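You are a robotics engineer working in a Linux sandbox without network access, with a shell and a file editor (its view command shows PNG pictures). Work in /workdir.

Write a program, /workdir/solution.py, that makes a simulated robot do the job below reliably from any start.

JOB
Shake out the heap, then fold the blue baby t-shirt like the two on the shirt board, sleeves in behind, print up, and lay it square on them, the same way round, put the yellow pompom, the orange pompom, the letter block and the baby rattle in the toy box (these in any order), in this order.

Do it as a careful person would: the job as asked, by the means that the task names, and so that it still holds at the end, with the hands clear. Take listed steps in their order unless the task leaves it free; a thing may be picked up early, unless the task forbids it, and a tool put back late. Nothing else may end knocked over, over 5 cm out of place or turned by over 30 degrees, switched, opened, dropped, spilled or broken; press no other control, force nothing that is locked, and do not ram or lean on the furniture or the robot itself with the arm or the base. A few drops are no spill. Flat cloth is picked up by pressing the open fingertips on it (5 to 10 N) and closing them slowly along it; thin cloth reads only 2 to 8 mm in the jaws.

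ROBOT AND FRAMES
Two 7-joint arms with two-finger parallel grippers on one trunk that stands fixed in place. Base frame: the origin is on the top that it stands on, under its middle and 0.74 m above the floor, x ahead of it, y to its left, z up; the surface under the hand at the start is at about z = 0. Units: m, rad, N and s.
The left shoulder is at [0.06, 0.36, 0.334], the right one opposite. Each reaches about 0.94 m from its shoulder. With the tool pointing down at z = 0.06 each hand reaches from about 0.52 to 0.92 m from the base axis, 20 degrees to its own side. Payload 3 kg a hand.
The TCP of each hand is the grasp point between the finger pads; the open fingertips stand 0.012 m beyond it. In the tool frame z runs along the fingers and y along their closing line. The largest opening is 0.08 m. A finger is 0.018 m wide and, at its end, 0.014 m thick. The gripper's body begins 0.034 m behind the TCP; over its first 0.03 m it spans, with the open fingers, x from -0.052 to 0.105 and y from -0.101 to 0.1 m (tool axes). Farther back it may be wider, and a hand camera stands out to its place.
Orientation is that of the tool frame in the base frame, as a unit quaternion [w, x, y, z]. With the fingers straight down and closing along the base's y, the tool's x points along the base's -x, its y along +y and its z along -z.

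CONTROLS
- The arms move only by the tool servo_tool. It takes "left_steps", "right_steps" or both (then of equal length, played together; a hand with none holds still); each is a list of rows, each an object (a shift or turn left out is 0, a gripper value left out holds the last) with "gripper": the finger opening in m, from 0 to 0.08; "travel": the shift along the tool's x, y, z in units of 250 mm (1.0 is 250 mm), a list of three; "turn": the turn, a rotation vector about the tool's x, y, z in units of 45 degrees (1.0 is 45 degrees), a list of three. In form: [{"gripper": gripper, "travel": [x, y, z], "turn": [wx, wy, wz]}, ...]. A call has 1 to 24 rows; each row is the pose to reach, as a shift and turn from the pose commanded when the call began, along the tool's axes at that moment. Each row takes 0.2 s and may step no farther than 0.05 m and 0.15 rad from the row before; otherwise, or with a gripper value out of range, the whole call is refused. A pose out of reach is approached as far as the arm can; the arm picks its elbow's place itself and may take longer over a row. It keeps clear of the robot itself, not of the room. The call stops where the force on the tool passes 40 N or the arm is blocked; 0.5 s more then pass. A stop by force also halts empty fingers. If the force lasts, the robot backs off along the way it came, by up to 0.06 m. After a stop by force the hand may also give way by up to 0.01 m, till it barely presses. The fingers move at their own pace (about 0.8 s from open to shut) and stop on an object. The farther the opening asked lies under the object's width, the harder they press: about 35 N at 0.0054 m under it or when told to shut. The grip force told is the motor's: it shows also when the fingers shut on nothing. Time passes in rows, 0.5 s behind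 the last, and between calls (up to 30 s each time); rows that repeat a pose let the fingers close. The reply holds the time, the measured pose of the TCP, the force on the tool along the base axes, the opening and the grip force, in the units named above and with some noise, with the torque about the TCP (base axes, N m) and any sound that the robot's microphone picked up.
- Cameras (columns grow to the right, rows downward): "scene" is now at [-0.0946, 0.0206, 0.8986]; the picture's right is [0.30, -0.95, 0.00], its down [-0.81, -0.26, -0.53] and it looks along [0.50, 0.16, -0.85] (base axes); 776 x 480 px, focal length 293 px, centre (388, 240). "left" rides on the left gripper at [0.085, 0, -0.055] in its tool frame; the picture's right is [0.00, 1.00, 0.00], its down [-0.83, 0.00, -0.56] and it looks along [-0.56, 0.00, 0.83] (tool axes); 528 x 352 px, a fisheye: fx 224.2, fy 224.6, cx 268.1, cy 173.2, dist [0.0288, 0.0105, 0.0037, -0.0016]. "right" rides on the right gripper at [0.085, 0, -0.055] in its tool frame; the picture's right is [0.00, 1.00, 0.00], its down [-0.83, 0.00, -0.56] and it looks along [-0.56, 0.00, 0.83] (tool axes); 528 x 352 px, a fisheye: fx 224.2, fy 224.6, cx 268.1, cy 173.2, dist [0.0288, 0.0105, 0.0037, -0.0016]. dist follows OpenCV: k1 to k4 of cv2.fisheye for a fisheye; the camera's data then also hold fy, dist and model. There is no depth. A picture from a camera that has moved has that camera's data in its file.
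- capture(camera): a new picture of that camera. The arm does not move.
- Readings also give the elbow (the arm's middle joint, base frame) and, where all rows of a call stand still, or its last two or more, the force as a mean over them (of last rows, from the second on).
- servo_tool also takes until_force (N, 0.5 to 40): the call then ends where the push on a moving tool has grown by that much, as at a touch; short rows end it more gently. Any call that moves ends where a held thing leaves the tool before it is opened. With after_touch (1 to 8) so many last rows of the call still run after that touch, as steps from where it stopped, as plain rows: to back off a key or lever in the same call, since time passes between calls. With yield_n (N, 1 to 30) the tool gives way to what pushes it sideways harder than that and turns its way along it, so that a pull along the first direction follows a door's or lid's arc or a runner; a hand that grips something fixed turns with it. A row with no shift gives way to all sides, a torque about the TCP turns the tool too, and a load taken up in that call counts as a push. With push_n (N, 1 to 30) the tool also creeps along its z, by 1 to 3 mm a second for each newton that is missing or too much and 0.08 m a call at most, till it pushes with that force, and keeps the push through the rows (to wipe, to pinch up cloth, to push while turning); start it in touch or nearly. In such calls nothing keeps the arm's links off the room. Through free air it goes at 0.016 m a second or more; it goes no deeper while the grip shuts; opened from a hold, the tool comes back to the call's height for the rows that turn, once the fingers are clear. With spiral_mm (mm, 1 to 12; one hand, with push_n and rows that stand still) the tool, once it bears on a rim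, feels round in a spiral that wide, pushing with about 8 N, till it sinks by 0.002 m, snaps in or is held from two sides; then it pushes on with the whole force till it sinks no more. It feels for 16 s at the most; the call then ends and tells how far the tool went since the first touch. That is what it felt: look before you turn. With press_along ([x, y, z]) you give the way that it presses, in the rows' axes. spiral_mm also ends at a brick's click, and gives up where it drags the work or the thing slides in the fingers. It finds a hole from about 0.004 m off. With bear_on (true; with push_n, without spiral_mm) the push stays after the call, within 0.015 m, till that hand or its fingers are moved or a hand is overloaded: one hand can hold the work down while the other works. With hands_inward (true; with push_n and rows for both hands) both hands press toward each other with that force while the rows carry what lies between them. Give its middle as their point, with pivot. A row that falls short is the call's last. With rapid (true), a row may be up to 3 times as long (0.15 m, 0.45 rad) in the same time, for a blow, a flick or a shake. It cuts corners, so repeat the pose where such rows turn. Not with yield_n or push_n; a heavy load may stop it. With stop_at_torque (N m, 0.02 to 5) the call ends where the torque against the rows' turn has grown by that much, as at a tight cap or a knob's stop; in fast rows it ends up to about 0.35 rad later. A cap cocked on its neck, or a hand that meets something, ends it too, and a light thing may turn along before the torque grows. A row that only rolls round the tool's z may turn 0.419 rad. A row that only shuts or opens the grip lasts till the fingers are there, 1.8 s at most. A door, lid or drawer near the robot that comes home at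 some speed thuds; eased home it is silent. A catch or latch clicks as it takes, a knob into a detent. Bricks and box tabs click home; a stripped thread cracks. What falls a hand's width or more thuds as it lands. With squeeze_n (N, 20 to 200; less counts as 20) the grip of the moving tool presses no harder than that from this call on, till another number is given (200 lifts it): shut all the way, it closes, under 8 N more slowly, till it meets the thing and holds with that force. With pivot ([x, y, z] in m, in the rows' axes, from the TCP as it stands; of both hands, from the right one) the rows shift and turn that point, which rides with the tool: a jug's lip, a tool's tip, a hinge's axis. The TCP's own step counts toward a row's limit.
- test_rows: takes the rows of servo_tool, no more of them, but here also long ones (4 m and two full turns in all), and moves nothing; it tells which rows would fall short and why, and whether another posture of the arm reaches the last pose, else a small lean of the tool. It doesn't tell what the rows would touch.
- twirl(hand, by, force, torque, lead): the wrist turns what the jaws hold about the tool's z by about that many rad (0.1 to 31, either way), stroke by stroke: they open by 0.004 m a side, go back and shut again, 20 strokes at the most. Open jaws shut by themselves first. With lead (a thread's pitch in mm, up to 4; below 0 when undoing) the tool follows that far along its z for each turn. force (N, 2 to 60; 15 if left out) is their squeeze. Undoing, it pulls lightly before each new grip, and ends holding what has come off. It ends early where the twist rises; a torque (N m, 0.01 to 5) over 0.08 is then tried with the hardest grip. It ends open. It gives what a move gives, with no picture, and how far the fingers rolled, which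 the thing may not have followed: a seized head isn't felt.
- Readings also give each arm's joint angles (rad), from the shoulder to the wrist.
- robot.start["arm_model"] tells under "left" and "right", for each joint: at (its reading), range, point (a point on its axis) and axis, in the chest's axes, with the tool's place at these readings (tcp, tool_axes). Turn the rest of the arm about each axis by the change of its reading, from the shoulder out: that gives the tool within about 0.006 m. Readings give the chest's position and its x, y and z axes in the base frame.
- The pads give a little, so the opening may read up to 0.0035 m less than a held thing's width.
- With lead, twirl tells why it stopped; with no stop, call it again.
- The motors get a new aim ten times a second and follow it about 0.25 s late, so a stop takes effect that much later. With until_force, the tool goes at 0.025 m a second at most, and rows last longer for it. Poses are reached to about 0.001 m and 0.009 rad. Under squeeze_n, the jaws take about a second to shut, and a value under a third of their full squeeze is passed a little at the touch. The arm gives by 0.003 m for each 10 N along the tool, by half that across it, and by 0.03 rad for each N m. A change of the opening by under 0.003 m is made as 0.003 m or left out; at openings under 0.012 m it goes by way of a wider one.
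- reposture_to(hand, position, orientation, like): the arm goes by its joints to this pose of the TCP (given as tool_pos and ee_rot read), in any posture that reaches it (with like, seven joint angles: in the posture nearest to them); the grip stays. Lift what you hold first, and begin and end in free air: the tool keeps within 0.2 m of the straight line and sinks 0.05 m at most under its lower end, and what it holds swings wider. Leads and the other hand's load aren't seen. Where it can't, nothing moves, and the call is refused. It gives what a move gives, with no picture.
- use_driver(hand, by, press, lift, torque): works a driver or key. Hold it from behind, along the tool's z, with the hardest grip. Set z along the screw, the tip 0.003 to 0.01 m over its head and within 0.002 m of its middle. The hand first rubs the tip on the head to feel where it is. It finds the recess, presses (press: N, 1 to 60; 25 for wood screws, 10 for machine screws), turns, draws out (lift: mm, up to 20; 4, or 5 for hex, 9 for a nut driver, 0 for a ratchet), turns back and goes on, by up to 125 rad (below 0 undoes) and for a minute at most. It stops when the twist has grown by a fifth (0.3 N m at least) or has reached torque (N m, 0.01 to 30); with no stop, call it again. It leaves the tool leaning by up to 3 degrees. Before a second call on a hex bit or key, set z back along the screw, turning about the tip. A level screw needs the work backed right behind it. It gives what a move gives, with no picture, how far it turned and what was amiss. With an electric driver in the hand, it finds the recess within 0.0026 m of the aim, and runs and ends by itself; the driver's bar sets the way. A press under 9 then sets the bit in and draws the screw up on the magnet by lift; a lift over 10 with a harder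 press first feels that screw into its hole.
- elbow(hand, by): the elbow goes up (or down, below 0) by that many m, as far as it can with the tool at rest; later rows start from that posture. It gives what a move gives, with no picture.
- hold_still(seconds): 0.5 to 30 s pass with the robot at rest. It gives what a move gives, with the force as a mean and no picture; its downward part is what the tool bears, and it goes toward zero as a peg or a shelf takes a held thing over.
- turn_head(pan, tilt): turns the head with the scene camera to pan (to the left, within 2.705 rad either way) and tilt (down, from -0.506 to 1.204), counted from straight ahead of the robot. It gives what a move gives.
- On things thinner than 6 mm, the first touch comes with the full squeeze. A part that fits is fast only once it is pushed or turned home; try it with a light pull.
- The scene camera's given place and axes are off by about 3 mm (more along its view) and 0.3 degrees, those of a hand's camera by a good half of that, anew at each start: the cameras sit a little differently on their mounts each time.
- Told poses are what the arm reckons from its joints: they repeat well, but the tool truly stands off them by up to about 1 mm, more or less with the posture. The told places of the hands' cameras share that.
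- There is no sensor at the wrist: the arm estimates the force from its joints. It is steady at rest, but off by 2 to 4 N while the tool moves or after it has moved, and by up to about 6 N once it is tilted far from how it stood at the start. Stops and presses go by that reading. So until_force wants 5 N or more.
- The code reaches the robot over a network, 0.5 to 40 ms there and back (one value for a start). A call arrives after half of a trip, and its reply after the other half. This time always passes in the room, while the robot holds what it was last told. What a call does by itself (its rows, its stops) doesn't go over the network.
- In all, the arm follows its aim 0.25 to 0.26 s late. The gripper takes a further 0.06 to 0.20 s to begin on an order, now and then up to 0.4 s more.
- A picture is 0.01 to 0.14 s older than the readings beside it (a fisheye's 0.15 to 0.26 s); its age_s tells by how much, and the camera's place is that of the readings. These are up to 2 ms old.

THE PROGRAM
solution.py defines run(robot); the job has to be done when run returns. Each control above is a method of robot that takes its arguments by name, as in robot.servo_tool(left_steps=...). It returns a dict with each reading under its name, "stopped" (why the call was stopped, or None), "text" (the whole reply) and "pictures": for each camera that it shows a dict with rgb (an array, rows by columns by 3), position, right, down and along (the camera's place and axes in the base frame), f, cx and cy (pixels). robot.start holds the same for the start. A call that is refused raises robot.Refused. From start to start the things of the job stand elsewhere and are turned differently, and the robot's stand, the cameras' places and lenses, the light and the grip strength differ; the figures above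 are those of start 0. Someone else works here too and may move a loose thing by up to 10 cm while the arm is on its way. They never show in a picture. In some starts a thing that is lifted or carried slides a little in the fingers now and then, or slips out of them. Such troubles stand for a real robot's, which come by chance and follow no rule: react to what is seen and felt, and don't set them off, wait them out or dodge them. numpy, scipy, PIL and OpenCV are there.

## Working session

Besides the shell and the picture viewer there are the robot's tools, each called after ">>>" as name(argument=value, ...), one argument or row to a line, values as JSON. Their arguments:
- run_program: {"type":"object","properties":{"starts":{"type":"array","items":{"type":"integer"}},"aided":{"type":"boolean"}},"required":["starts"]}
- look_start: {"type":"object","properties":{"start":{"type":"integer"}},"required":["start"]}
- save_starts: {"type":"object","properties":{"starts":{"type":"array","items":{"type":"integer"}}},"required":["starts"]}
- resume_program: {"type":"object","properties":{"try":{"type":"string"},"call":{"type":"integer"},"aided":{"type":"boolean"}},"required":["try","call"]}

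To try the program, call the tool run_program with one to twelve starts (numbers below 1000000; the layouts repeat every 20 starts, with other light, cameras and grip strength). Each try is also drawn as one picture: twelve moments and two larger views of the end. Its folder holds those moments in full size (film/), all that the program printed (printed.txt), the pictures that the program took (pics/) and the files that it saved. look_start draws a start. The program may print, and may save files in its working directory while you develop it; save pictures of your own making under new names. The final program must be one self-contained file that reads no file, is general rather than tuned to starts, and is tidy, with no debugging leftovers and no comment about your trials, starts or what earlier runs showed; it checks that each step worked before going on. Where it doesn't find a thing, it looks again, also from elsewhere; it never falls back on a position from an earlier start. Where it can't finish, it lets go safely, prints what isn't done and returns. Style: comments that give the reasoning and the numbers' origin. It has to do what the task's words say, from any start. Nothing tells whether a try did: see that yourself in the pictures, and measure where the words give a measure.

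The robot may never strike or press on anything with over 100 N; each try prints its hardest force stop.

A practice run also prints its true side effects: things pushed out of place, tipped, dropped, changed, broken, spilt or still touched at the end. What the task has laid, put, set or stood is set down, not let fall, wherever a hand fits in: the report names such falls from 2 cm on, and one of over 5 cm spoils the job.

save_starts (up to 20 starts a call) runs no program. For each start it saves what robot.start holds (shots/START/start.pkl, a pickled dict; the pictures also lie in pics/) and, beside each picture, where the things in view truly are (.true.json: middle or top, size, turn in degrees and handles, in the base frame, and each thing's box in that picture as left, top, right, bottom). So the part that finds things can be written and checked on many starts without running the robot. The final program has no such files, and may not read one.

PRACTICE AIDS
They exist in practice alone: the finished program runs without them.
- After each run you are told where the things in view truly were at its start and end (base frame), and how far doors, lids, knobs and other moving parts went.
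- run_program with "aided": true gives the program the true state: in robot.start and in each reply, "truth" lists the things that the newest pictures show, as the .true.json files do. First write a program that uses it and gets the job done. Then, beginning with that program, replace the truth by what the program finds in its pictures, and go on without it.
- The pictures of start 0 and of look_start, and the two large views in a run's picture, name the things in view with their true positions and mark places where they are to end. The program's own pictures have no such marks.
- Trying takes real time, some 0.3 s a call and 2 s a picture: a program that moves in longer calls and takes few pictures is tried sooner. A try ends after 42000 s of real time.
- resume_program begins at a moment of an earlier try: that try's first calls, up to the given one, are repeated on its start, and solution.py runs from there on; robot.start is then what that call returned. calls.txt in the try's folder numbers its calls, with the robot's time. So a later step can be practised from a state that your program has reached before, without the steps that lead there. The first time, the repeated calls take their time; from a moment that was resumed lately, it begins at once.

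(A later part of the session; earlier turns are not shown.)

```bash
cd /workdir; cat src/60_shirt.py
```

```text
# ---------------------------------------------------------------- handling the shirt

def edge_near(on_cloth, at, out, bite, slide):
    """A point near `at` that lies `bite` inside an edge facing `out`; it may slide along that edge."""
    runs, found = np.arange(-0.09, 0.05, 0.002), []
    for aside in np.arange(-slide, slide + 0.001, 0.005):
        ray = Place(at, out).world(np.column_stack([runs, np.full(len(runs), aside)]))
        # The middle half of a finger has to be on the cloth.
        inside = np.all([on_cloth(ray + side * unit(out + np.pi / 2)) for side in (-0.004, 0.004)], 0)
        last = len(runs) - 1 - inside[::-1].argmax()
        if 8 <= last < len(runs) - 1 and inside[last - 8:last].all():
            # The edge of a corner that is tucked under falls back faster than this allows for.
            found.append((runs[last] - 0.7 * abs(aside), ray[last] - bite * unit(out)))
    if not found:
        raise Setback('the edge of the shirt is no longer where it was seen')
    return max(found, key=lambda option: option[0])[1]


def descent(pose, out):
    """The open hand's way down to a pinch."""
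    return [astride(pose, out).raised(pose.z + 0.125), astride(pose, out)]


def arcs(poses, crease, layers):
    """The paths of pinched cloth over a crease to its mirror image, flat enough to leave it slack."""
    goals = {}
    for hand, pose in poses.items():
        end = mirrored(pose.at, crease)
        middle, rise = (pose.at + end) / 2, np.clip(0.4 * length(end - pose.at), 0.04, HIGH_RISE)
        # Each layer of the shirt lies about 0.005 thick.
        low = FINGERTIP + 0.005 * (layers + 1)
        goals[hand] = [pose.but(at=middle + (pose.at - middle) * np.cos(t), z=pose.z + (low - pose.z) * t / np.pi + rise * np.sin(t))
                       for t in np.linspace(0, np.pi, 7)[1:]]
    return goals


class Shirt:
    """Everything that is done to the blue shirt."""

    def __init__(self, rig, desk):
        self.rig, self.desk, self.plan = rig, desk, Planner(desk)
        self.holding, self.shaken, self.stretches = set(), False, 0

    # ---- looking

    def seen_by(self, cameras, z=0.004):
        blob = TopView([self.rig.picture(camera) for camera in cameras], z).shirt()
        if blob is None:
            raise Setback('the shirt is not in view')
        return blob

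    def look(self):
        """The shirt from the head, with the arms out of the way; failing that, from a hand."""
        self.rig.park()
        try:
            return self.seen_by(['scene'])
        except Setback:
            self.rig.move({'left': Pose((0.3, 0.2), 0.45, -0.5), 'right': Pose((0.3, -0.3), 0.45, 0)}, rest=1)
            return self.seen_by(HANDS)

    def look_closely(self, place):
        """The whole shirt from both hands, one over each end; their cameras are the better aligned."""
        ends = left_first(place.world([(0.02, 0), (0.31, 0)]))
        self.rig.aim_for(self.plan.carried(self.plan.pinch(ends, place.heading + np.pi / 2)[1][0], ends, 0.27)[1], rest=1)
        return self.seen_by(HANDS, 0.006)

    # ---- handling cloth

    def can(self, goals):
        """Whether the hands have room all along their paths, and the arms can follow."""
        poses = itertools.chain(*self.rig.paths(goals, 0.03, 0.3).values())
        return all(hand_room(self.desk.room, pose) > -0.003 for pose in poses) and self.rig.reaches(goals)

    def pinch(self, blob, poses, out, ground=0.0, bite=BITE, slide=0.03):
        """Pinch the edge of the cloth at one or two poses, which were planned on `blob`.

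        A last look from just above puts them right; the correction is given back as a function of points.
        """
        opening = max(PINCH_OPENING, bite + 0.018)
        self.rig.move(each(poses, lambda pose: astride(pose, out, opening).raised(ground + 0.14)), rest=1)
        near = self.seen_by(poses, ground + 0.004)
        known = Outline(blob.polygon - blob.centre)
        shift = known.settle(Place(blob.centre, 0), near)
        if np.mean(np.abs(beyond(known.polygon, shift.own(near.rim))) < 0.008) < 0.6:
            shift = Place(blob.centre, 0)

        def corrected(points):
            return shift.world(points - blob.centre)

        def on_cloth(points):
            return np.where(near.view.sees(points), beyond(near.polygon, points), beyond(known.polygon, shift.own(points))) < 0

        out += shift.heading
        poses = each(poses, lambda pose: pose.but(at=edge_near(on_cloth, corrected(pose.at), out, bite, slide),
                                                  facing=pose.facing + shift.heading))
        self.rig.move(each(poses, lambda pose: astride(pose, out, opening).raised(ground + 0.045)))
        self.rig.feel_down(each(poses, lambda pose: astride(pose, out, opening).raised(ground + 0.006)))
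        # Pressed, even the folded shirt is only 0.007 thick; a hand that stops much higher has met something else.
        if any(self.rig.pose(hand).z > ground + FINGERTIP + 0.018 for hand in poses):
            raise Setback('a hand did not get down to the cloth')
        # The hand follows the closing jaws so that the inner finger stands still and drags nothing.
        paths = {}
        for hand in poses:
            start = self.rig.pose(hand)
            paths[hand] = [start.but(at=start.at - unit(out) * t * opening / 2, grip=(1 - t) * opening)
                           for t in (0, 0, 0.2, 0.4, 0.6, 0.8, 1)]
        self.holding |= set(poses)
        self.rig.play(paths, push_n=7)
        # Easing off the desk keeps the last squeeze from wedging the fingers against it.
        self.rig.play({hand: [self.rig.pose(hand).but(z=self.rig.pose(hand).z + 0.002, grip=0)] for hand in poses})
        self.check_hold()
        return {hand: pose.but(z=self.rig.pose(hand).z, grip=0) for hand, pose in poses.items()}, corrected

    def check_hold(self):
        # Empty jaws read 0; the thinnest hold reads 0.0015.
        if any(self.rig.opening(hand) < 0.0007 for hand in self.holding):
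            raise Setback('the cloth is not in the jaws')

    def carry(self, goals, **options):
        self.rig.move(goals, **options)
        self.check_hold()

    def release(self, hands, way=np.zeros(2), room=None):
        """Let go, and wipe the edge that stood in the jaws down along `way`, as far as there is room."""
        self.rig.grip({hand: self.rig.opening(hand) + 0.014 for hand in hands})
        self.holding -= set(hands)
        room, goals = room or self.desk.room, {}
        for hand in hands:
            pose, runs = self.rig.pose(hand), np.linspace(0, WIPE, 7)[:, None] * way
            # The leading finger ends 0.025 ahead of the TCP.
            free = (hand_room(room, pose, runs) > 0.002) & (room(pose.at + runs + 0.025 * way, pose.z - FINGERTIP) > 0.004)
            pose = pose.but(at=pose.at + runs[max(np.cumprod(free).sum() - 1, 0)])
            goals[hand] = [pose, pose, pose.but(z=pose.z + 0.04), pose.but(z=pose.z + 0.09, grip=PINCH_OPENING)]
        self.rig.aim_for(goals, step=0.03)

    def shake(self, times):
        """Jerk the hands down and up by 0.08, as fast as rows go."""
        paths = {}
        for hand in self.holding:
            pose = self.rig.pose(hand)
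            paths[hand] = [pose.but(z=pose.z - 0.08), pose] * times + [pose]
        self.rig.play(paths, rapid=True)
        self.check_hold()

    def put_down(self):
        """After a setback: free the hands, laying what still hangs in them down along the lane."""
        held = [hand for hand in self.holding if self.rig.opening(hand) > 0.0007 and self.rig.pose(hand).z > 0.1][:1]
        free = [hand for hand in HANDS if hand not in held]
        self.holding = set()
        self.rig.grip(dict.fromkeys(free, PINCH_OPENING))
        self.rig.park(free)
        for hand in held:
            pose, facing = self.rig.pose(hand), -0.6 if hand == 'left' else 0.6
            self.rig.aim_for({hand: [pose.but(z=0.45, lean=(0, 0)), Pose((0.53, self.desk.lane), 0.45, facing),
                                     Pose((0.3, self.desk.lane), 0.06, facing)]})
            self.release([hand])

    # ---- shaking out

    def pinch_tip(self, hand, blob, merit, bite=BITE):
        """Pinch the shirt at the best point of its rim that the hand has room for."""
        tried = []
        for point in blob.rim[np.argsort(-merit(blob.rim))]:
            if any(length(point - other) < 0.025 for other in tried):
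                continue
            tried.append(point)
            out = bearing(point - blob.points[length(blob.points - point) < 0.045].mean(0))
            at = point - bite * unit(out)
            ground = self.desk.ground(at)
            pose = Pose(at, ground + PINCH_HEIGHT, facing_for(hand, at, out, like=-0.5 if hand == 'left' else 0.4))
            start = astride(pose, out)
            if (hand_room(self.desk.room, start) > 0.004 and self.desk.room(start.at, ground + 0.005) > -0.004
                    and self.can({hand: [*descent(pose, out), pose]})):
                return self.pinch(blob, {hand: pose}, out, ground, bite, slide=0.015)[0][hand]
        raise Setback('no edge of the shirt can be reached')

    def loosen(self, blob):
        """Lift the heap by its rim, shake it and draw it toward the robot: a corner trails farthest."""
        lane = self.desk.lane
        hand, facing = ('left', -0.6) if length(blob.centre - SHOULDER['left']) < 0.72 else ('right', 0.4)
        self.rig.move({hand: Pose(blob.centre - 0.02 * unit(facing), 0.28, facing, PINCH_OPENING)}, rest=1)
        blob = self.seen_by([hand], self.desk.ground(blob.centre) + 0.012)
        # A deep grip would lift the heap as a clump, so the point that stands out most is taken.
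        pose = self.pinch_tip(hand, blob, lambda rim: length(rim - blob.centre), bite=0.03)
        # From corner to corner the shirt is 0.43 long.
        high = Pose((0.45, lane + 0.02), 0.53, facing)
        self.carry({hand: [pose.but(z=pose.z + 0.135), high]})
        self.shake(3)
        self.shaken = True
        near = 0.21 if hand == 'left' else 0.28
        self.carry({hand: [high.but(at=(0.53, lane), z=0.45), high.but(at=(0.53, lane), z=0.36), high.but(at=(near, lane), z=0.04)]})
        self.release([hand])

    def stretch_out(self, blob, toward):
        """Hang the shirt from the corner that lies farthest `toward`, then from that and the lowest one.

        Laid down from there it is smooth, with at most a fold along the line between the two.
        """
        lane, far = self.desk.lane, min(self.desk.wall - 0.11, 0.65)
        pose = self.pinch_tip('right', blob, lambda rim: rim @ unit(toward))
        high, low = Pose((0.27, lane), 0.55, 0.3), Pose((far, lane), 0.05, 0)
        self.carry({'right': [pose.but(z=0.15), high]})
        self.shake(3)
        self.carry({'right': [high.but(at=(0.22, lane), z=0.44), low]})
        poses = {'left': self.pinch_tip('left', self.seen_by(['scene'], 0.008), lambda rim: -rim[:, 0]), 'right': low}
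        # The left hand swings away from the right arm; then both draw apart till the cloth is taut.
        apart, middle, line = length(poses['left'].at - low.at), np.array([0.45, lane + 0.1]), 0.9
        hanging = self.plan.spread(poses, middle, line, apart - 0.02, 0.36)
        self.carry({hand: [poses[hand].but(z=0.1, at=poses[hand].at - (0.01 * (hand == 'right'), 0)), hanging[hand]] for hand in HANDS})
        poses = self.tauten(hanging, min(apart + 0.05, 0.4))
        # If this has been needed before, the best landing didn't serve, so a later one is begun with.
        self.stretches += 1
        for cost, target, ends, way in self.plan.landings(DIAGONAL, DIAGONAL.grips, poses, (False, True))[3 * (self.stretches - 1):]:
            lifting, laying = self.plan.laying(poses, ends, way, DIAGONAL.drop)
            if self.can({hand: lifting[hand] + laying[hand] for hand in HANDS}):
                note('stretch to', target.world((0.17, 0)), np.degrees(target.heading).round(), 'way', np.degrees(bearing(way)).round(), 'cost', np.sqrt(cost).round(3))
                return self.lay(poses, ends, way, DIAGONAL.drop)
        raise Setback('there is no room to lay the shirt down')

    def tauten(self, poses, most):
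        """Draw the hands apart till the cloth pulls, or to the most that can lie between them."""
        line = poses['left'].at - poses['right'].at
        if most - length(line) < 0.006:
            return poses
        step, signs = unit(bearing(line)), {'left': 0.5, 'right': -0.5}
        goals = {hand: poses[hand].but(at=poses[hand].at + signs[hand] * (most - length(line)) * step) for hand in HANDS}
        slack = 0.008 if self.rig.play(self.rig.paths(goals, 0.008, 0.1), until_force=5) else 0
        self.check_hold()
        return {hand: poses[hand].but(at=self.rig.pose(hand).at - signs[hand] * slack * step) for hand in HANDS}

    # ---- laying out flat, print down

    def lay(self, poses, ends, way, drop, width=0):
        """Lift the shirt, draw out pleats till the hands are `width` apart, shake it and lay it down."""
        lifting = self.plan.laying(poses, ends, way, drop)[0]
        self.carry(lifting)
        poses = self.tauten({hand: lifting[hand][-1] for hand in HANDS}, width)
        self.shake(2)
        self.carry(self.plan.laying(poses, ends, way, drop)[1], step=0.035)
        self.release(HANDS, way)

    def lay_out(self, place, blob, hold):
        """Take a hold and lay the shirt anew, from the hem with the print down; False if there is no way to."""
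        flips, out, options = [print_is_up(place, blob)] if hold is HEM else [False, True], place.heading + hold.out, []
        for cost, ranked, grips in self.plan.takings(place, hold):
            for poses in itertools.islice((poses for poses in ranked if self.can(each(poses, lambda pose: descent(pose, out)))), 1):
                options += [(cost + more, *landing, poses) for more, *landing in self.plan.landings(hold, grips, poses, flips)[:12]]
        options.sort(key=lambda option: option[0])
        # From the hem, a landing where the three folds can be made comes first, better still with room to spare.
        for spares, (cost, target, ends, way, poses) in itertools.product((LANDING_SCATTER, [(0, 0)], []), options):
            lifting, laying = self.plan.laying(poses, ends, way, hold.drop)
            if ((hold is not HEM or all(self.foldable(Place(target.at + spare, target.heading)) for spare in spares))
                    and self.can({hand: descent(poses[hand], out) + lifting[hand] + laying[hand] for hand in HANDS})):
                note('lay_out', HOLDS.index(hold), 'flips', flips, 'from', place.world((0.17, 0)), np.degrees(place.heading).round(), 'to', target.world((0.17, 0)), np.degrees(target.heading).round(), 'cost', np.sqrt(cost).round(3), 'spares', len(spares), 'crossing', np.degrees([crossing(points_of(poses)), crossing(ends)]).round())
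                self.lay(self.pinch(blob, poses, out)[0], ends, way, hold.drop, length(ends[0] - ends[1]))
                return True
        note('no way for hold', HOLDS.index(hold), len(options))
        return False

    def open_out(self):
        """Shake the shirt out and bring it to lie flat and print down where it can be folded; gives its place."""
        taken, tried_at = [], dict.fromkeys(HOLDS, np.inf)
        for _ in range(ROUNDS):
            try:
                blob = self.look()
                places = SHIRT.find(blob)
                place, flat = places[0], lies_flat(places[0], blob)
                # A fold across the shirt lets either end match the outline, so close rivals count too.
                places = [rival for rival in places if SHIRT.score(rival, blob) > 0.55 * SHIRT.score(place, blob)]
                note('open_out: area', round(blob.area, 4), 'shown', SHIRT.shown(place, blob).mean().round(2), 'flat', flat, 'up', print_is_up(place, blob), 'holds', [HOLDS.index(h) for h in HOLDS if h.find(places, blob)], 'cost', np.sqrt(self.plan.folding(place)).round(3), 'at', place.world((0.17, 0)), np.degrees(place.heading).round())
                if self.shaken and flat and not print_is_up(place, blob) and self.foldable(place):
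                    return place
                # Even folded twice the shirt covers more than this.
                heaped = not self.shaken or blob.area < 0.035
                # A hold that has just left the shirt rumpled yields to the next; one that failed isn't taken on the same lie.
                order = sorted(HOLDS, key=lambda hold: HOLDS.index(hold) + 1.5 * ([hold] == taken[-1:] and not flat))
                for hold in [] if heaped or len(taken) > 4 else order:
                    free = length(blob.centre - tried_at[hold]) > 0.004 and hold.find(places, blob)
                    tried_at[hold] = blob.centre
                    if free and self.lay_out(free, blob, hold):
                        taken.append(hold)
                        break
                else:
                    taken = []
                    if heaped:
                        self.loosen(blob)
                        blob = self.look()
                    self.stretch_out(blob, 0 if heaped else np.pi / 2)
                tried_at = dict.fromkeys(HOLDS, np.inf)
            except Setback as setback:
                report(setback)
                self.put_down()
        raise GiveUp('the shirt could not be laid out flat')

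    # ---- folding

    def way_to_fold(self, grips, crease):
        """The best poses from which the arms can carry two points over a crease, or None."""
        _, ranked, out = self.plan.fold(grips, crease)
        for poses in ranked:
            over = arcs(poses, crease, 3)
            if self.can({hand: descent(poses[hand], out) + over[hand] for hand in HANDS}):
                return poses, out
        return None

    def foldable(self, place):
        folds = sorted(((place.world(grips), place.world(crease)) for grips, crease in FOLDS), key=lambda fold: -self.plan.fold(*fold)[0])
        return all(self.way_to_fold(*fold) for fold in folds)

    def turn_over(self, blob, grips, crease, layers, bite, slide):
        way = self.way_to_fold(grips, crease)
        if way is None:
            self.rig.park()
            way = self.way_to_fold(grips, crease)
        if way is None:
            raise Setback('the arms cannot make the next fold where the shirt lies')
        note('fold leans', [round(float(p.lean @ unit(p.facing)), 2) for p in way[0].values()])
        poses, corrected = self.pinch(blob, *way, bite=bite, slide=slide)
        self.carry(arcs(poses, corrected(crease), layers), step=0.03)
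        if layers == 4: self.rig.picture('left'); self.rig.picture('right')  # dev
        self.release(HANDS, -unit(way[1]))

    def fold_sides(self, place):
        """Turn both sides in, sleeves and all; gives the place and the look of the strip."""
        blob = self.look_closely(place)
        place = SHIRT.settle(place, blob)
        for layers, side in enumerate((1, -1), 2):
            self.turn_over(blob, place.world(SIDE_GRIPS * (1, side)), place.world(SIDE_CREASE * (1, side)), layers, BITE, 0.02)
            blob = self.look_closely(place)
            edges = np.array([np.max(side * span(place, blob, a, a + 0.06)[:, 1]) for a in np.arange(0, 0.3, 0.06)])
            note('side', side, 'edges', edges, 'length', span(place, blob)[:, 0])
            if edges.max() > 0.11:
                raise Setback('a side of the shirt did not fold in straight')
        return place, blob

    def fold_across(self, place, blob):
        """Bring the collar down over the hem, which turns the print up; gives the middle of the bundle."""
        hem, collar = span(place, blob)[:, 0]
        low, high = span(place, blob, collar - 0.08, collar - 0.04)[:, 1]
        note('strip', hem, collar, low, high)
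        grips = [(collar - SHIRT_LENGTH + CROSS_GRIPS[0, 0], side) for side in (high - 0.014, low + 0.014)]
        crease = CROSS_CREASE + ((hem + collar - SHIRT_LENGTH) / 2, 0)
        self.turn_over(blob, place.world(grips), place.world(crease), 4, 0.028, 0)
        return place.world((hem + 0.075, 0))
```

```bash
cd /workdir; cat src/65_stack.py; cat dev/e7.py dev/log.py dev/x_common.py dev/x1.py
```

```text
# ---------------------------------------------------------------- onto the pile

# Hung from one hand the folded shirt falls open, and the left hand doesn't reach the pile. So the right
# hand tows it there by the middle of its fold, and it follows like a trailer with its axle this far behind.
AXLE = 0.11
TOWED = np.array([(x, y) for x in (BITE, BITE - PILE_SIZE[0] / 2, BITE - PILE_SIZE[0]) for y in (-0.082, 0, 0.082)])


def curves(start, goal, radius):
    """The ways from one place to another by an arc, a straight and an arc, as points and headings."""
    def arc(centre, first, last, side):
        turn = side * (side * (last - first) % (2 * np.pi))
        headings = first + np.linspace(0, turn, 2 + int(abs(turn) / 0.2))
        return centre - side * radius * unit(headings + np.pi / 2), headings

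    for first, last in itertools.product((1, -1), repeat=2):
        a, b = start.world((0, first * radius)), goal.world((0, last * radius))
        if length(b - a) > abs(first - last) * radius:
            line = bearing(b - a) + np.arcsin((first - last) * radius / length(b - a))
            leaving = arc(a, start.heading, line, first)
            arriving = arc(b, leaving[1][-1], goal.heading, last)
            straight = np.linspace(leaving[0][-1], arriving[0][0], 2 + int(length(b - a) / 0.03))[1:-1]
            yield (np.vstack([leaving[0], straight, arriving[0]]),
                   np.r_[leaving[1], np.full(len(straight), leaving[1][-1]), arriving[1]])


class Bundle:
    """The folded shirt as a hand's camera sees it from above: place, sides and whether it is neat."""

    def __init__(self, blob):
        self.blob, duck = blob, GRID[blob.view.duck() & blob.mask]
        if len(duck) < 100:
            raise Setback('the print of the folded shirt does not show')
        # The print lies toward the fold, away from the collar.
        sides = np.radians(cv2.minAreaRect(blob.polygon.astype(np.float32))[2]) + np.arange(4) * np.pi / 2
        place = BUNDLE.settle(Place(blob.centre, sides[(unit(sides) @ (blob.centre - duck.mean(0))).argmax()]), blob)
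        low, high = span(place, blob)
        self.place, self.sides = Place(place.world((low + high) / 2), place.heading), high - low
        self.fill, self.duck = blob.area / self.sides.prod(), self.place.own(duck.mean(0))
        note('bundle', self.place.at, np.degrees(self.place.heading).round(1), 'sides', self.sides, 'fill', round(self.fill, 2), 'duck', self.duck, len(duck))

    def neat(self):
        return np.abs(self.sides - PILE_SIZE).max() < 0.021 and self.fill > 0.85 and abs(self.duck[1]) < 0.02

    def miss(self, pile):
        """How far the farthest corner lies from where it would if the bundle lay square on the pile."""
        return length(self.place.world(rectangle(*PILE_SIZE)) - pile.world(rectangle(*PILE_SIZE))).max()


class Stacker:
    """Brings the folded shirt onto the pile with the right hand."""

    def __init__(self, shirt):
        self.shirt, self.rig, self.desk = shirt, shirt.rig, shirt.desk

    def find_pile_again(self):
        for shift in (0, 0.08, -0.06):
            self.rig.aim_for({'right': overhead('right', self.desk.pile.at + (shift, 0), 0.33 + abs(shift))}, rest=1)
            pile = find_pile([self.rig.picture('right')])
            if pile:
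                return self.desk.place_pile(pile)
        raise Setback('the pile of folded shirts was not found')

    def look_at(self, middle):
        for _ in range(2):
            self.rig.aim_for({'right': overhead('right', middle, self.desk.ground(middle) + 0.27)}, rest=1)
            blob = self.shirt.seen_by(['right'], self.desk.ground(middle) + 0.012)
            if blob.whole and length(blob.centre - middle) < 0.06:
                return Bundle(blob)
            middle = blob.centre
        raise Setback('the folded shirt is not where it was left')

    def routes(self, bundle, aim):
        """Paths of the hand that tow the bundle to a place, as cost and poses, best first."""
        behind = (BITE - bundle.sides[0] / 2 + AXLE, 0)
        start, found = Place(bundle.place.world(behind), bundle.place.heading + np.pi), []
        ground, goal = self.desk.ground(bundle.place.at), aim.world(behind)
        for radius, run, side in itertools.product((0.12, 0.09, 0.06, 0.04), (0.12, 0.09, 0.06, 0.03), (1, -1)):
            for axles, headings in curves(start, Place(goal + run * unit(aim.heading), aim.heading + np.pi), radius):
                axles = np.vstack([axles, np.linspace(axles[-1], goal, 5)[1:]])
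                headings = np.r_[headings, [headings[-1]] * 4]
                grips = axles + AXLE * unit(headings)
                turns = headings + side * np.pi / 2 - np.unwrap([wrist_middle('right', at) for at in grips])
                if np.abs(turns - turns[0] + wrap(turns[0])).max() > WRIST_RANGE:
                    continue
                cloth = grips[:, None] + turned(TOWED, headings[:, None])
                # The fold is carried just off the desk, and over the pile so high that its corners clear that.
                near = np.minimum.accumulate(gap_to(self.desk.pile, PILE_SIZE, cloth[:, :3]).min(1))
                heights = np.interp(near, (0.015, 0.06), (TOW_HIGH, TOW_LOW))
                # Close to its own foot the arm gets down only with the tool's top leaning outward.
                arms = grips - SHOULDER['right']
                leans = np.clip((0.33 - length(arms)) / WRIST, 0, 0.5)
                lowest = self.desk.ground(aim.at) + FINGERTIP + 0.015 + 0.04 * leans[-1]
                to_go = np.r_[np.cumsum(length(np.diff(grips[::-1], axis=0)))[::-1], 0]
                heights = np.minimum(heights, lowest + 0.6 * to_go)
                poses = [Pose(at, z, heading + side * np.pi / 2, 0, lean * unit(bearing(arm)))
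                         for at, z, heading, lean, arm in zip(grips, heights, headings, leans, arms)]
                poses[0].z = ground + PINCH_HEIGHT
                # Cloth may brush the wall but no loose thing. Wide bends and a long last run keep it in shape.
                cost = (9 * lack(min(hand_room(self.desk.room, pose) for pose in poses), 0.012)
                        + lack(room_among(self.desk.blocks, cloth, 0.008).min(), 0.01)
                        + 1e-6 * np.abs(np.diff(headings)).sum() / radius + 0.004 * lack(run, 0.12) + 1e-4 * to_go[0])
                found.append((cost, poses, radius, run))
        return sorted(found, key=lambda route: route[0])

    def tow(self, bundle, aim):
        out = bundle.place.heading + np.pi
        for cost, poses, radius, run in self.routes(bundle, aim)[:20]:
            if self.shirt.can({'right': descent(poses[0], out) + poses}):
                break
        else:
            raise Setback('there is no way to tow the folded shirt')
        note('tow cost', np.sqrt(cost).round(3), 'radius', radius, 'run', run, 'facings', np.degrees([p.facing for p in poses[::4]]).round())
        held = self.shirt.pinch(bundle.blob, {'right': poses[0]}, out, self.desk.ground(bundle.place.at), slide=0)[0]['right']
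        poses = [held.but(z=poses[1].z), *poses[1:]]
        for k in range(0, len(poses), 7):  # dev
            self.shirt.carry({'right': poses[k:k + 7]}, step=0.025)
            self.rig.picture('right'); self.rig.picture('left')  # dev
        self.shirt.release(['right'], -unit(aim.heading), lambda points, z: np.ones(points.shape[:-1]))

    def slide(self, bundle, aim, force=5):
        """Press on the middle of the bundle with the open fingertips and slide it."""
        top = self.desk.ground(bundle.place.at) + FINGERTIP
        pose = Pose(bundle.place.at, top, facing_for('right', bundle.place.at, bundle.place.heading), 0.08)
        self.rig.move({'right': [pose.raised(top + 0.1), pose.raised(top + 0.04)]})
        self.rig.feel_down({'right': pose})
        start = self.rig.pose('right')
        start = start.but(z=start.z + EASE)
        end = start.but(at=aim.at, facing=start.facing + wrap(aim.heading - bundle.place.heading))
        self.rig.move({'right': [start, end]}, step=0.01)
        self.rig.move({'right': end.raised(top + 0.1)})


ROUNDS, HIGH_RISE, TOW_LOW, TOW_HIGH, EASE = 7, 0.06, 0.04, 0.095, 0.002
import traceback
def planning(g):
    Rig.call=_call
    for s in [8,2,7,10,16,17,18,4,5,13,15,1,12,14,19,11,9,6,3,0][LANE-900::1]:
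        d=DESKS[s]; d=Desk(Place(d[0],d[1]),Place(d[2],d[3]),d[4]); S=Shirt(g,d); P=S.plan; t=time.time(); out=f'{s}'
        poses={'left':Pose((0.3,d.lane+0.22),0.36,-0.7),'right':Pose((0.6,d.lane-0.02),0.36,-0.7)}
        c,p,ends,way=P.landings(DIAGONAL,DIAGONAL.grips,poses,(0,1))[0]
        c,poses,grips=min(P.takings(p,SHOULDERS),key=lambda t:t[0])
        c,p,ends,way=P.landings(SHOULDERS,grips,poses[0],(0,1))[0]
        c,poses,grips=min(P.takings(p,HEM),key=lambda t:t[0]); o=p.heading+np.pi
        poses=next((q for q in poses if S.can(each(q,lambda x:descent(x,o)))),None)
        if poses is None: note(s,'no taking'); continue
        for flip in (0,1):
            out+=' |'
            for c,q,ends,way in P.landings(HEM,grips,poses,[flip])[:8]:
                li,la=P.laying(poses,ends,way,HEM.drop)
                a=S.can({h:descent(poses[h],o)+li[h]+la[h] for h in HANDS})
                f=a and S.foldable(q); n=f and all(S.foldable(Place(q.at+x,q.heading)) for x in LANDING_SCATTER)
                out+=f' {np.degrees(q.heading):.0f}:{np.sqrt(c)*1000:.0f}'+('**' if n else '*' if f else '' if a else 'x')
                if n: break
        note(out,round(time.time()-t))
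        if time.time()-_T0>3300: break
def run(robot):
    global HIGH_RISE
    g=Rig(robot)
    if 900<=LANE<920: g.park(); return planning(g)
    d=survey(g); note('box',d.box.at,d.box.heading,'pile',d.pile.at,d.pile.heading,'lane',d.lane)
    S=Shirt(g,d); K=Stacker(S)
    if LANE%20 in (2,16): HIGH_RISE=0.09; note('HIGH RISE')
    try:
        place=S.open_out()
        note('STAGE sides')
        place,blob=S.fold_sides(place)
        note('STAGE across')
        middle=S.fold_across(place,blob)
        g.park()
        note('STAGE pile')
        K.find_pile_again()
        b=K.look_at(middle)
        K.tow(b,d.pile)
        b=K.look_at(d.pile.at)
        note('on pile',d.pile.own(b.place.at),np.degrees(wrap(b.place.heading-d.pile.heading)).round(1),'miss',b.miss(d.pile).round(3))
        K.slide(b,d.pile)
        b=K.look_at(d.pile.at)
        note('on pile',d.pile.own(b.place.at),np.degrees(wrap(b.place.heading-d.pile.heading)).round(1),'miss',b.miss(d.pile).round(3))
        g.park(); g.picture('scene')
    except Exception as e:
        note('FAILED',traceback.format_exc()[-600:])
        try: S.put_down()
        except Exception as e: note('put_down',e)
DESKS={0: ([0.472, 0.168], -0.035, (0.449, -0.544), 0.052, 0.062), 1: ([0.474, 0.176], 0.052, (0.467, -0.449), -0.157, 0.041), 2: ([0.429, 0.255], 0.0, (0.387, -0.342), 0.087, 0.141), 3: ([0.467, 0.184], -0.017, (0.483, -0.539), 0.192, 0.062), 4: ([0.469, 0.186], 0.052, (0.475, -0.41), 0.017, 0.041), 5: ([0.416, 0.146], -0.087, (0.427, -0.523), -0.07, 0.041), 6: ([0.479, 0.155], 0.0, (0.43, -0.55), 0.209, 0.041), 7: ([0.465, 0.165], 0.017, (0.488, -0.461), 0.646, 0.017), 8: ([0.471, 0.235], -0.052, (0.452, -0.326), 0.541, 0.135), 9: ([0.479, 0.155], 0.0, (0.444, -0.567), 0.541, 0.041), 10: ([0.479, 0.255], 0.0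, (0.378, -0.373), -0.454, 0.141), 11: ([0.473, 0.12], 0.0, (0.419, -0.535), 0.506, 0.033), 12: ([0.478, 0.271], 0.0, (0.428, -0.46), 0.227, 0.141), 13: ([0.465, 0.247], -0.035, (0.44, -0.4), -0.419, 0.095), 14: ([0.467, 0.199], -0.017, (0.396, -0.519), -0.262, 0.024), 15: ([0.464, 0.23], -0.052, (0.43, -0.45), -0.384, 0.096), 16: ([0.479, 0.205], 0.0, (0.335, -0.425), -0.436, 0.091), 17: ([0.468, 0.163], 0.0, (0.444, -0.431), -0.227, 0.094), 18: ([0.479, 0.155], 0.0, (0.349, -0.473), -0.646, 0.024), 19: ([0.476, 0.191], 0.017, (0.435, -0.5), 0.611, 0.041)}


# ---- development only
import time, json, os
_LOG = open('log.txt', 'a'); _T0 = time.time()
try: LANE = int(os.getcwd().split('start')[-1])
except ValueError: LANE = 0
np.set_printoptions(precision=3, suppress=True, linewidth=200)
def note(*a): print(*a, file=_LOG, flush=True)
_call = Rig.call
_N = [0]
def _logged(self, tool, **kw):
    r = _call(self, tool, **kw); _N[0] += 1; l = self.state
    if tool == 'capture':
        note(f"   #{_N[0]} pic {kw['camera']}")
        for t in r.get('truth', []) or []:
            if 'blue' in t['name']: note('      truth', json.dumps({k: t[k] for k in t if k not in ('name', 'box')}).replace(' ', ''))
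    elif tool == 'test_rows':
        if 'every row' not in r['text']: note(f'   #{_N[0]} test:', r['text'][:230].replace('\n', ' '))
    else:
        hs = [h for h in HANDS if h + '_steps' in kw] or HANDS
        note(f"   #{_N[0]} [{time.time()-_T0:.0f}s t={l['t']:.1f}]", tool if tool != 'servo_tool' else len(kw[hs[0] + '_steps']), *[k for k in kw if 'steps' not in k],
             ' '.join(f"{h[0]}:{np.round(l[h+'_tool_pos'],3).tolist()} Fz{l[h+'_force'][2]:.0f} w{l[h+'_gripper_width']*1000:.1f} e{l[h+'_elbow'][2]:.2f}".replace(', ', ',') for h in hs), (l['stopped'] or '')[:110], 'SHORT' if 'out of reach' in r.get('text','') else '')
    return r
Rig.call = _logged
def report(s): note('SETBACK', str(s)[:300])
import traceback
def setup(robot):
    g=Rig(robot); d=Desk(Place((0.478,0.206),0.0),Place((0.345,-0.424),-0.461),0.085); S=Shirt(g,d); return g,d,S,Stacker(S)
def one_hand_cross(S,place,blob,collar_over,T=0.168,rise=0.07,hand='right'):
    global HIGH_RISE
    HIGH_RISE=rise
    hem,collar=span(place,blob)[:,0]; low,high=span(place,blob,0.1,0.3)[:,1]; note('strip',hem,collar,low,high)
    if collar_over: out,at,cr=place.heading,collar-0.04,collar-T-0.005
    else: out,at,cr=place.heading+np.pi,hem+BITE,collar-T-0.018
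    at=place.world((at,(low+high)/2)); crease=place.world([(cr,0),(cr,1)])
    for f,lean in itertools.product((facing_for(hand,at,out),facing_for(hand,at,out)+np.pi),(0,-0.2,0.2,-0.4)):
        poses={hand:Pose(at,PINCH_HEIGHT,f,lean=lean*unit(f))}
        if abs(wrist_turn(hand,poses[hand]))<WRIST_RANGE and S.can({hand:descent(poses[hand],out)+arcs(poses,crease,4)[hand]}): break
    else: raise Setback('no cross')
    poses,corrected=S.pinch(blob,poses,out,bite=0.028 if collar_over else BITE,slide=0)
    A=arcs(poses,corrected(crease),3)[hand]
    S.carry({hand:A[:4]},step=0.03); S.rig.picture(hand); S.carry({hand:A[4:]},step=0.03); S.rig.picture(hand)
    S.release([hand],-unit(out))
    return place.world(((hem+0.075) if collar_over else collar-0.085,0))
def look(K,middle,heading):
    K.rig.aim_for({'right':overhead('right',middle,K.desk.ground(middle)+0.27)},rest=1)
    blob=K.shirt.seen_by(['right'],K.desk.ground(middle)+0.012)
    place=BUNDLE.settle(Place(blob.centre,heading),blob); low,high=span(place,blob)
    place=Place(place.world((low+high)/2),place.heading)
    note('bundle',place.at,np.degrees(place.heading).round(1),'sides',high-low,'fill',round(blob.area/np.prod(high-low),2))
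    return place,high-low,blob
def hang_over(K,place,sides,blob,flip,bite=0.035,tilt=0.1,drag=0.01):
    S,g,aim=K.shirt,K.rig,K.desk.pile
    out,way=place.heading,unit(aim.heading); grip=(sides[0]/2-0.012-bite,0); drop=grip[0]+sides[0]/2
    fold,end=aim.world((-sides[0]/2+0.01-drag,0)),aim.world(grip); outward=unit(bearing(fold-SHOULDER['right']))
    touch,low=PILE_TOP+FINGERTIP+drop+0.005,PILE_TOP+FINGERTIP+0.015
    def paths(pose,lean):
        f=pose.facing+aim.heading-out+np.pi*flip
        over=Pose(fold+0.03*lean*outward,touch+0.03,f,0,lean*outward)
        lifting=[pose.but(z=pose.z+0.03,at=pose.at-0.01*unit(out)),pose.but(at=pose.at-0.7*drop*unit(out),z=over.z,lean=(0,0)),over]
        laying=[over.but(z=touch),over.but(at=over.at+0.55*(end-over.at),z=low+0.6*(touch-low),lean=0.6*lean*outward),Pose(end,low,f,0,0.2*lean*outward)]
        return lifting,laying
    at=place.world(grip)
    for lean,side in itertools.product((0,0.15,0.3,0.4,0.5,0.6,0.7),(0,1)):
        pose=Pose(at,PINCH_HEIGHT+0.004,facing_for('right',at,out)+np.pi*side,lean=tilt*unit(out))
        li,la=paths(pose,lean)
        if all(abs(wrist_turn('right',p))<WRIST_RANGE for p in (pose,*la)) and g.reaches({'right':descent(pose,out)+li+la}): break
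    else: raise Setback('no way')
    note('lean',lean,'room',hand_room(K.desk.room,astride(pose,out,bite+0.018)))
    pose=S.pinch(blob,{'right':pose},out,bite=bite,slide=0)[0]['right']
    li,la=paths(pose,lean)
    g.picture('right')
    S.carry({'right':li[:2]},step=0.03,rest=2); g.picture('right'); g.picture('left')
    S.carry({'right':li[2:]},step=0.03,rest=3); g.picture('right')
    S.carry({'right':la},step=0.02); g.picture('right')
    S.release(['right'],way,lambda p,z:np.ones(p.shape[:-1]))
    place,sides,blob=look(K,aim.at,aim.heading)
    note('on pile',aim.own(place.at),np.degrees(wrap(place.heading-aim.heading)).round(1))
def strip(S):
    place=Place((0.375,-0.316),np.radians(71)); blob=S.look_closely(place); return place,blob
def watch(g): g.aim_for({'left':Pose((0.42,0.16),0.16,-np.pi/2,0.08,(0,0.55))})
def finish_tow(robot,profile,straight=0.0):
    g,d,S,K=setup(robot); S.holding={'right'}
    class B: place=Place((0.394,-0.272),np.radians(248.1)); sides=np.array([0.173,0.144])
    poses=[r for r in K.routes(B,d.pile) if r[2:]==(0.12,0.06)][0][1]
    k=int(np.argmin([length(p.at-g.pose('right').at) for p in poses])); poses=poses[k+1:]
    pts=np.array([p.at for p in poses]); to_go=np.r_[np.cumsum(length(np.diff(pts[::-1],axis=0)))[::-1],0]
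    for p,t in zip(poses,to_go):
        p.z=float(np.interp(t,*zip(*profile))); own=d.pile.own(p.at)
        if t<0.2: p.at=d.pile.world(own*(1,1-straight))
    note([(d.pile.own(p.at).round(3).tolist(),round(p.z,3)) for p in poses])
    cuts=[0]+[int(np.argmax(to_go<t)) for t in (0.17,0.1,0.05)]+[len(poses)]
    for a,b in zip(cuts,cuts[1:]):
        if b>a: S.carry({'right':poses[a:b]},step=0.025); g.picture('right')
    S.release(['right'],-unit(d.pile.heading),lambda p,z:np.ones(p.shape[:-1]))
    place,sides,blob=look(K,d.pile.at,d.pile.heading)
    note('on pile',d.pile.own(place.at),np.degrees(wrap(place.heading-d.pile.heading)).round(1))
def run(robot):
    try: finish_tow(robot,[(0,0.085),(0.015,0.108),(0.03,0.13),(0.06,0.162),(0.085,0.182),(0.115,0.197),(0.155,0.197),(0.2,0.14),(0.26,0.095),(0.32,0.04)],1)
    except Exception as e: note('FAILED',traceback.format_exc()[-600:])
```

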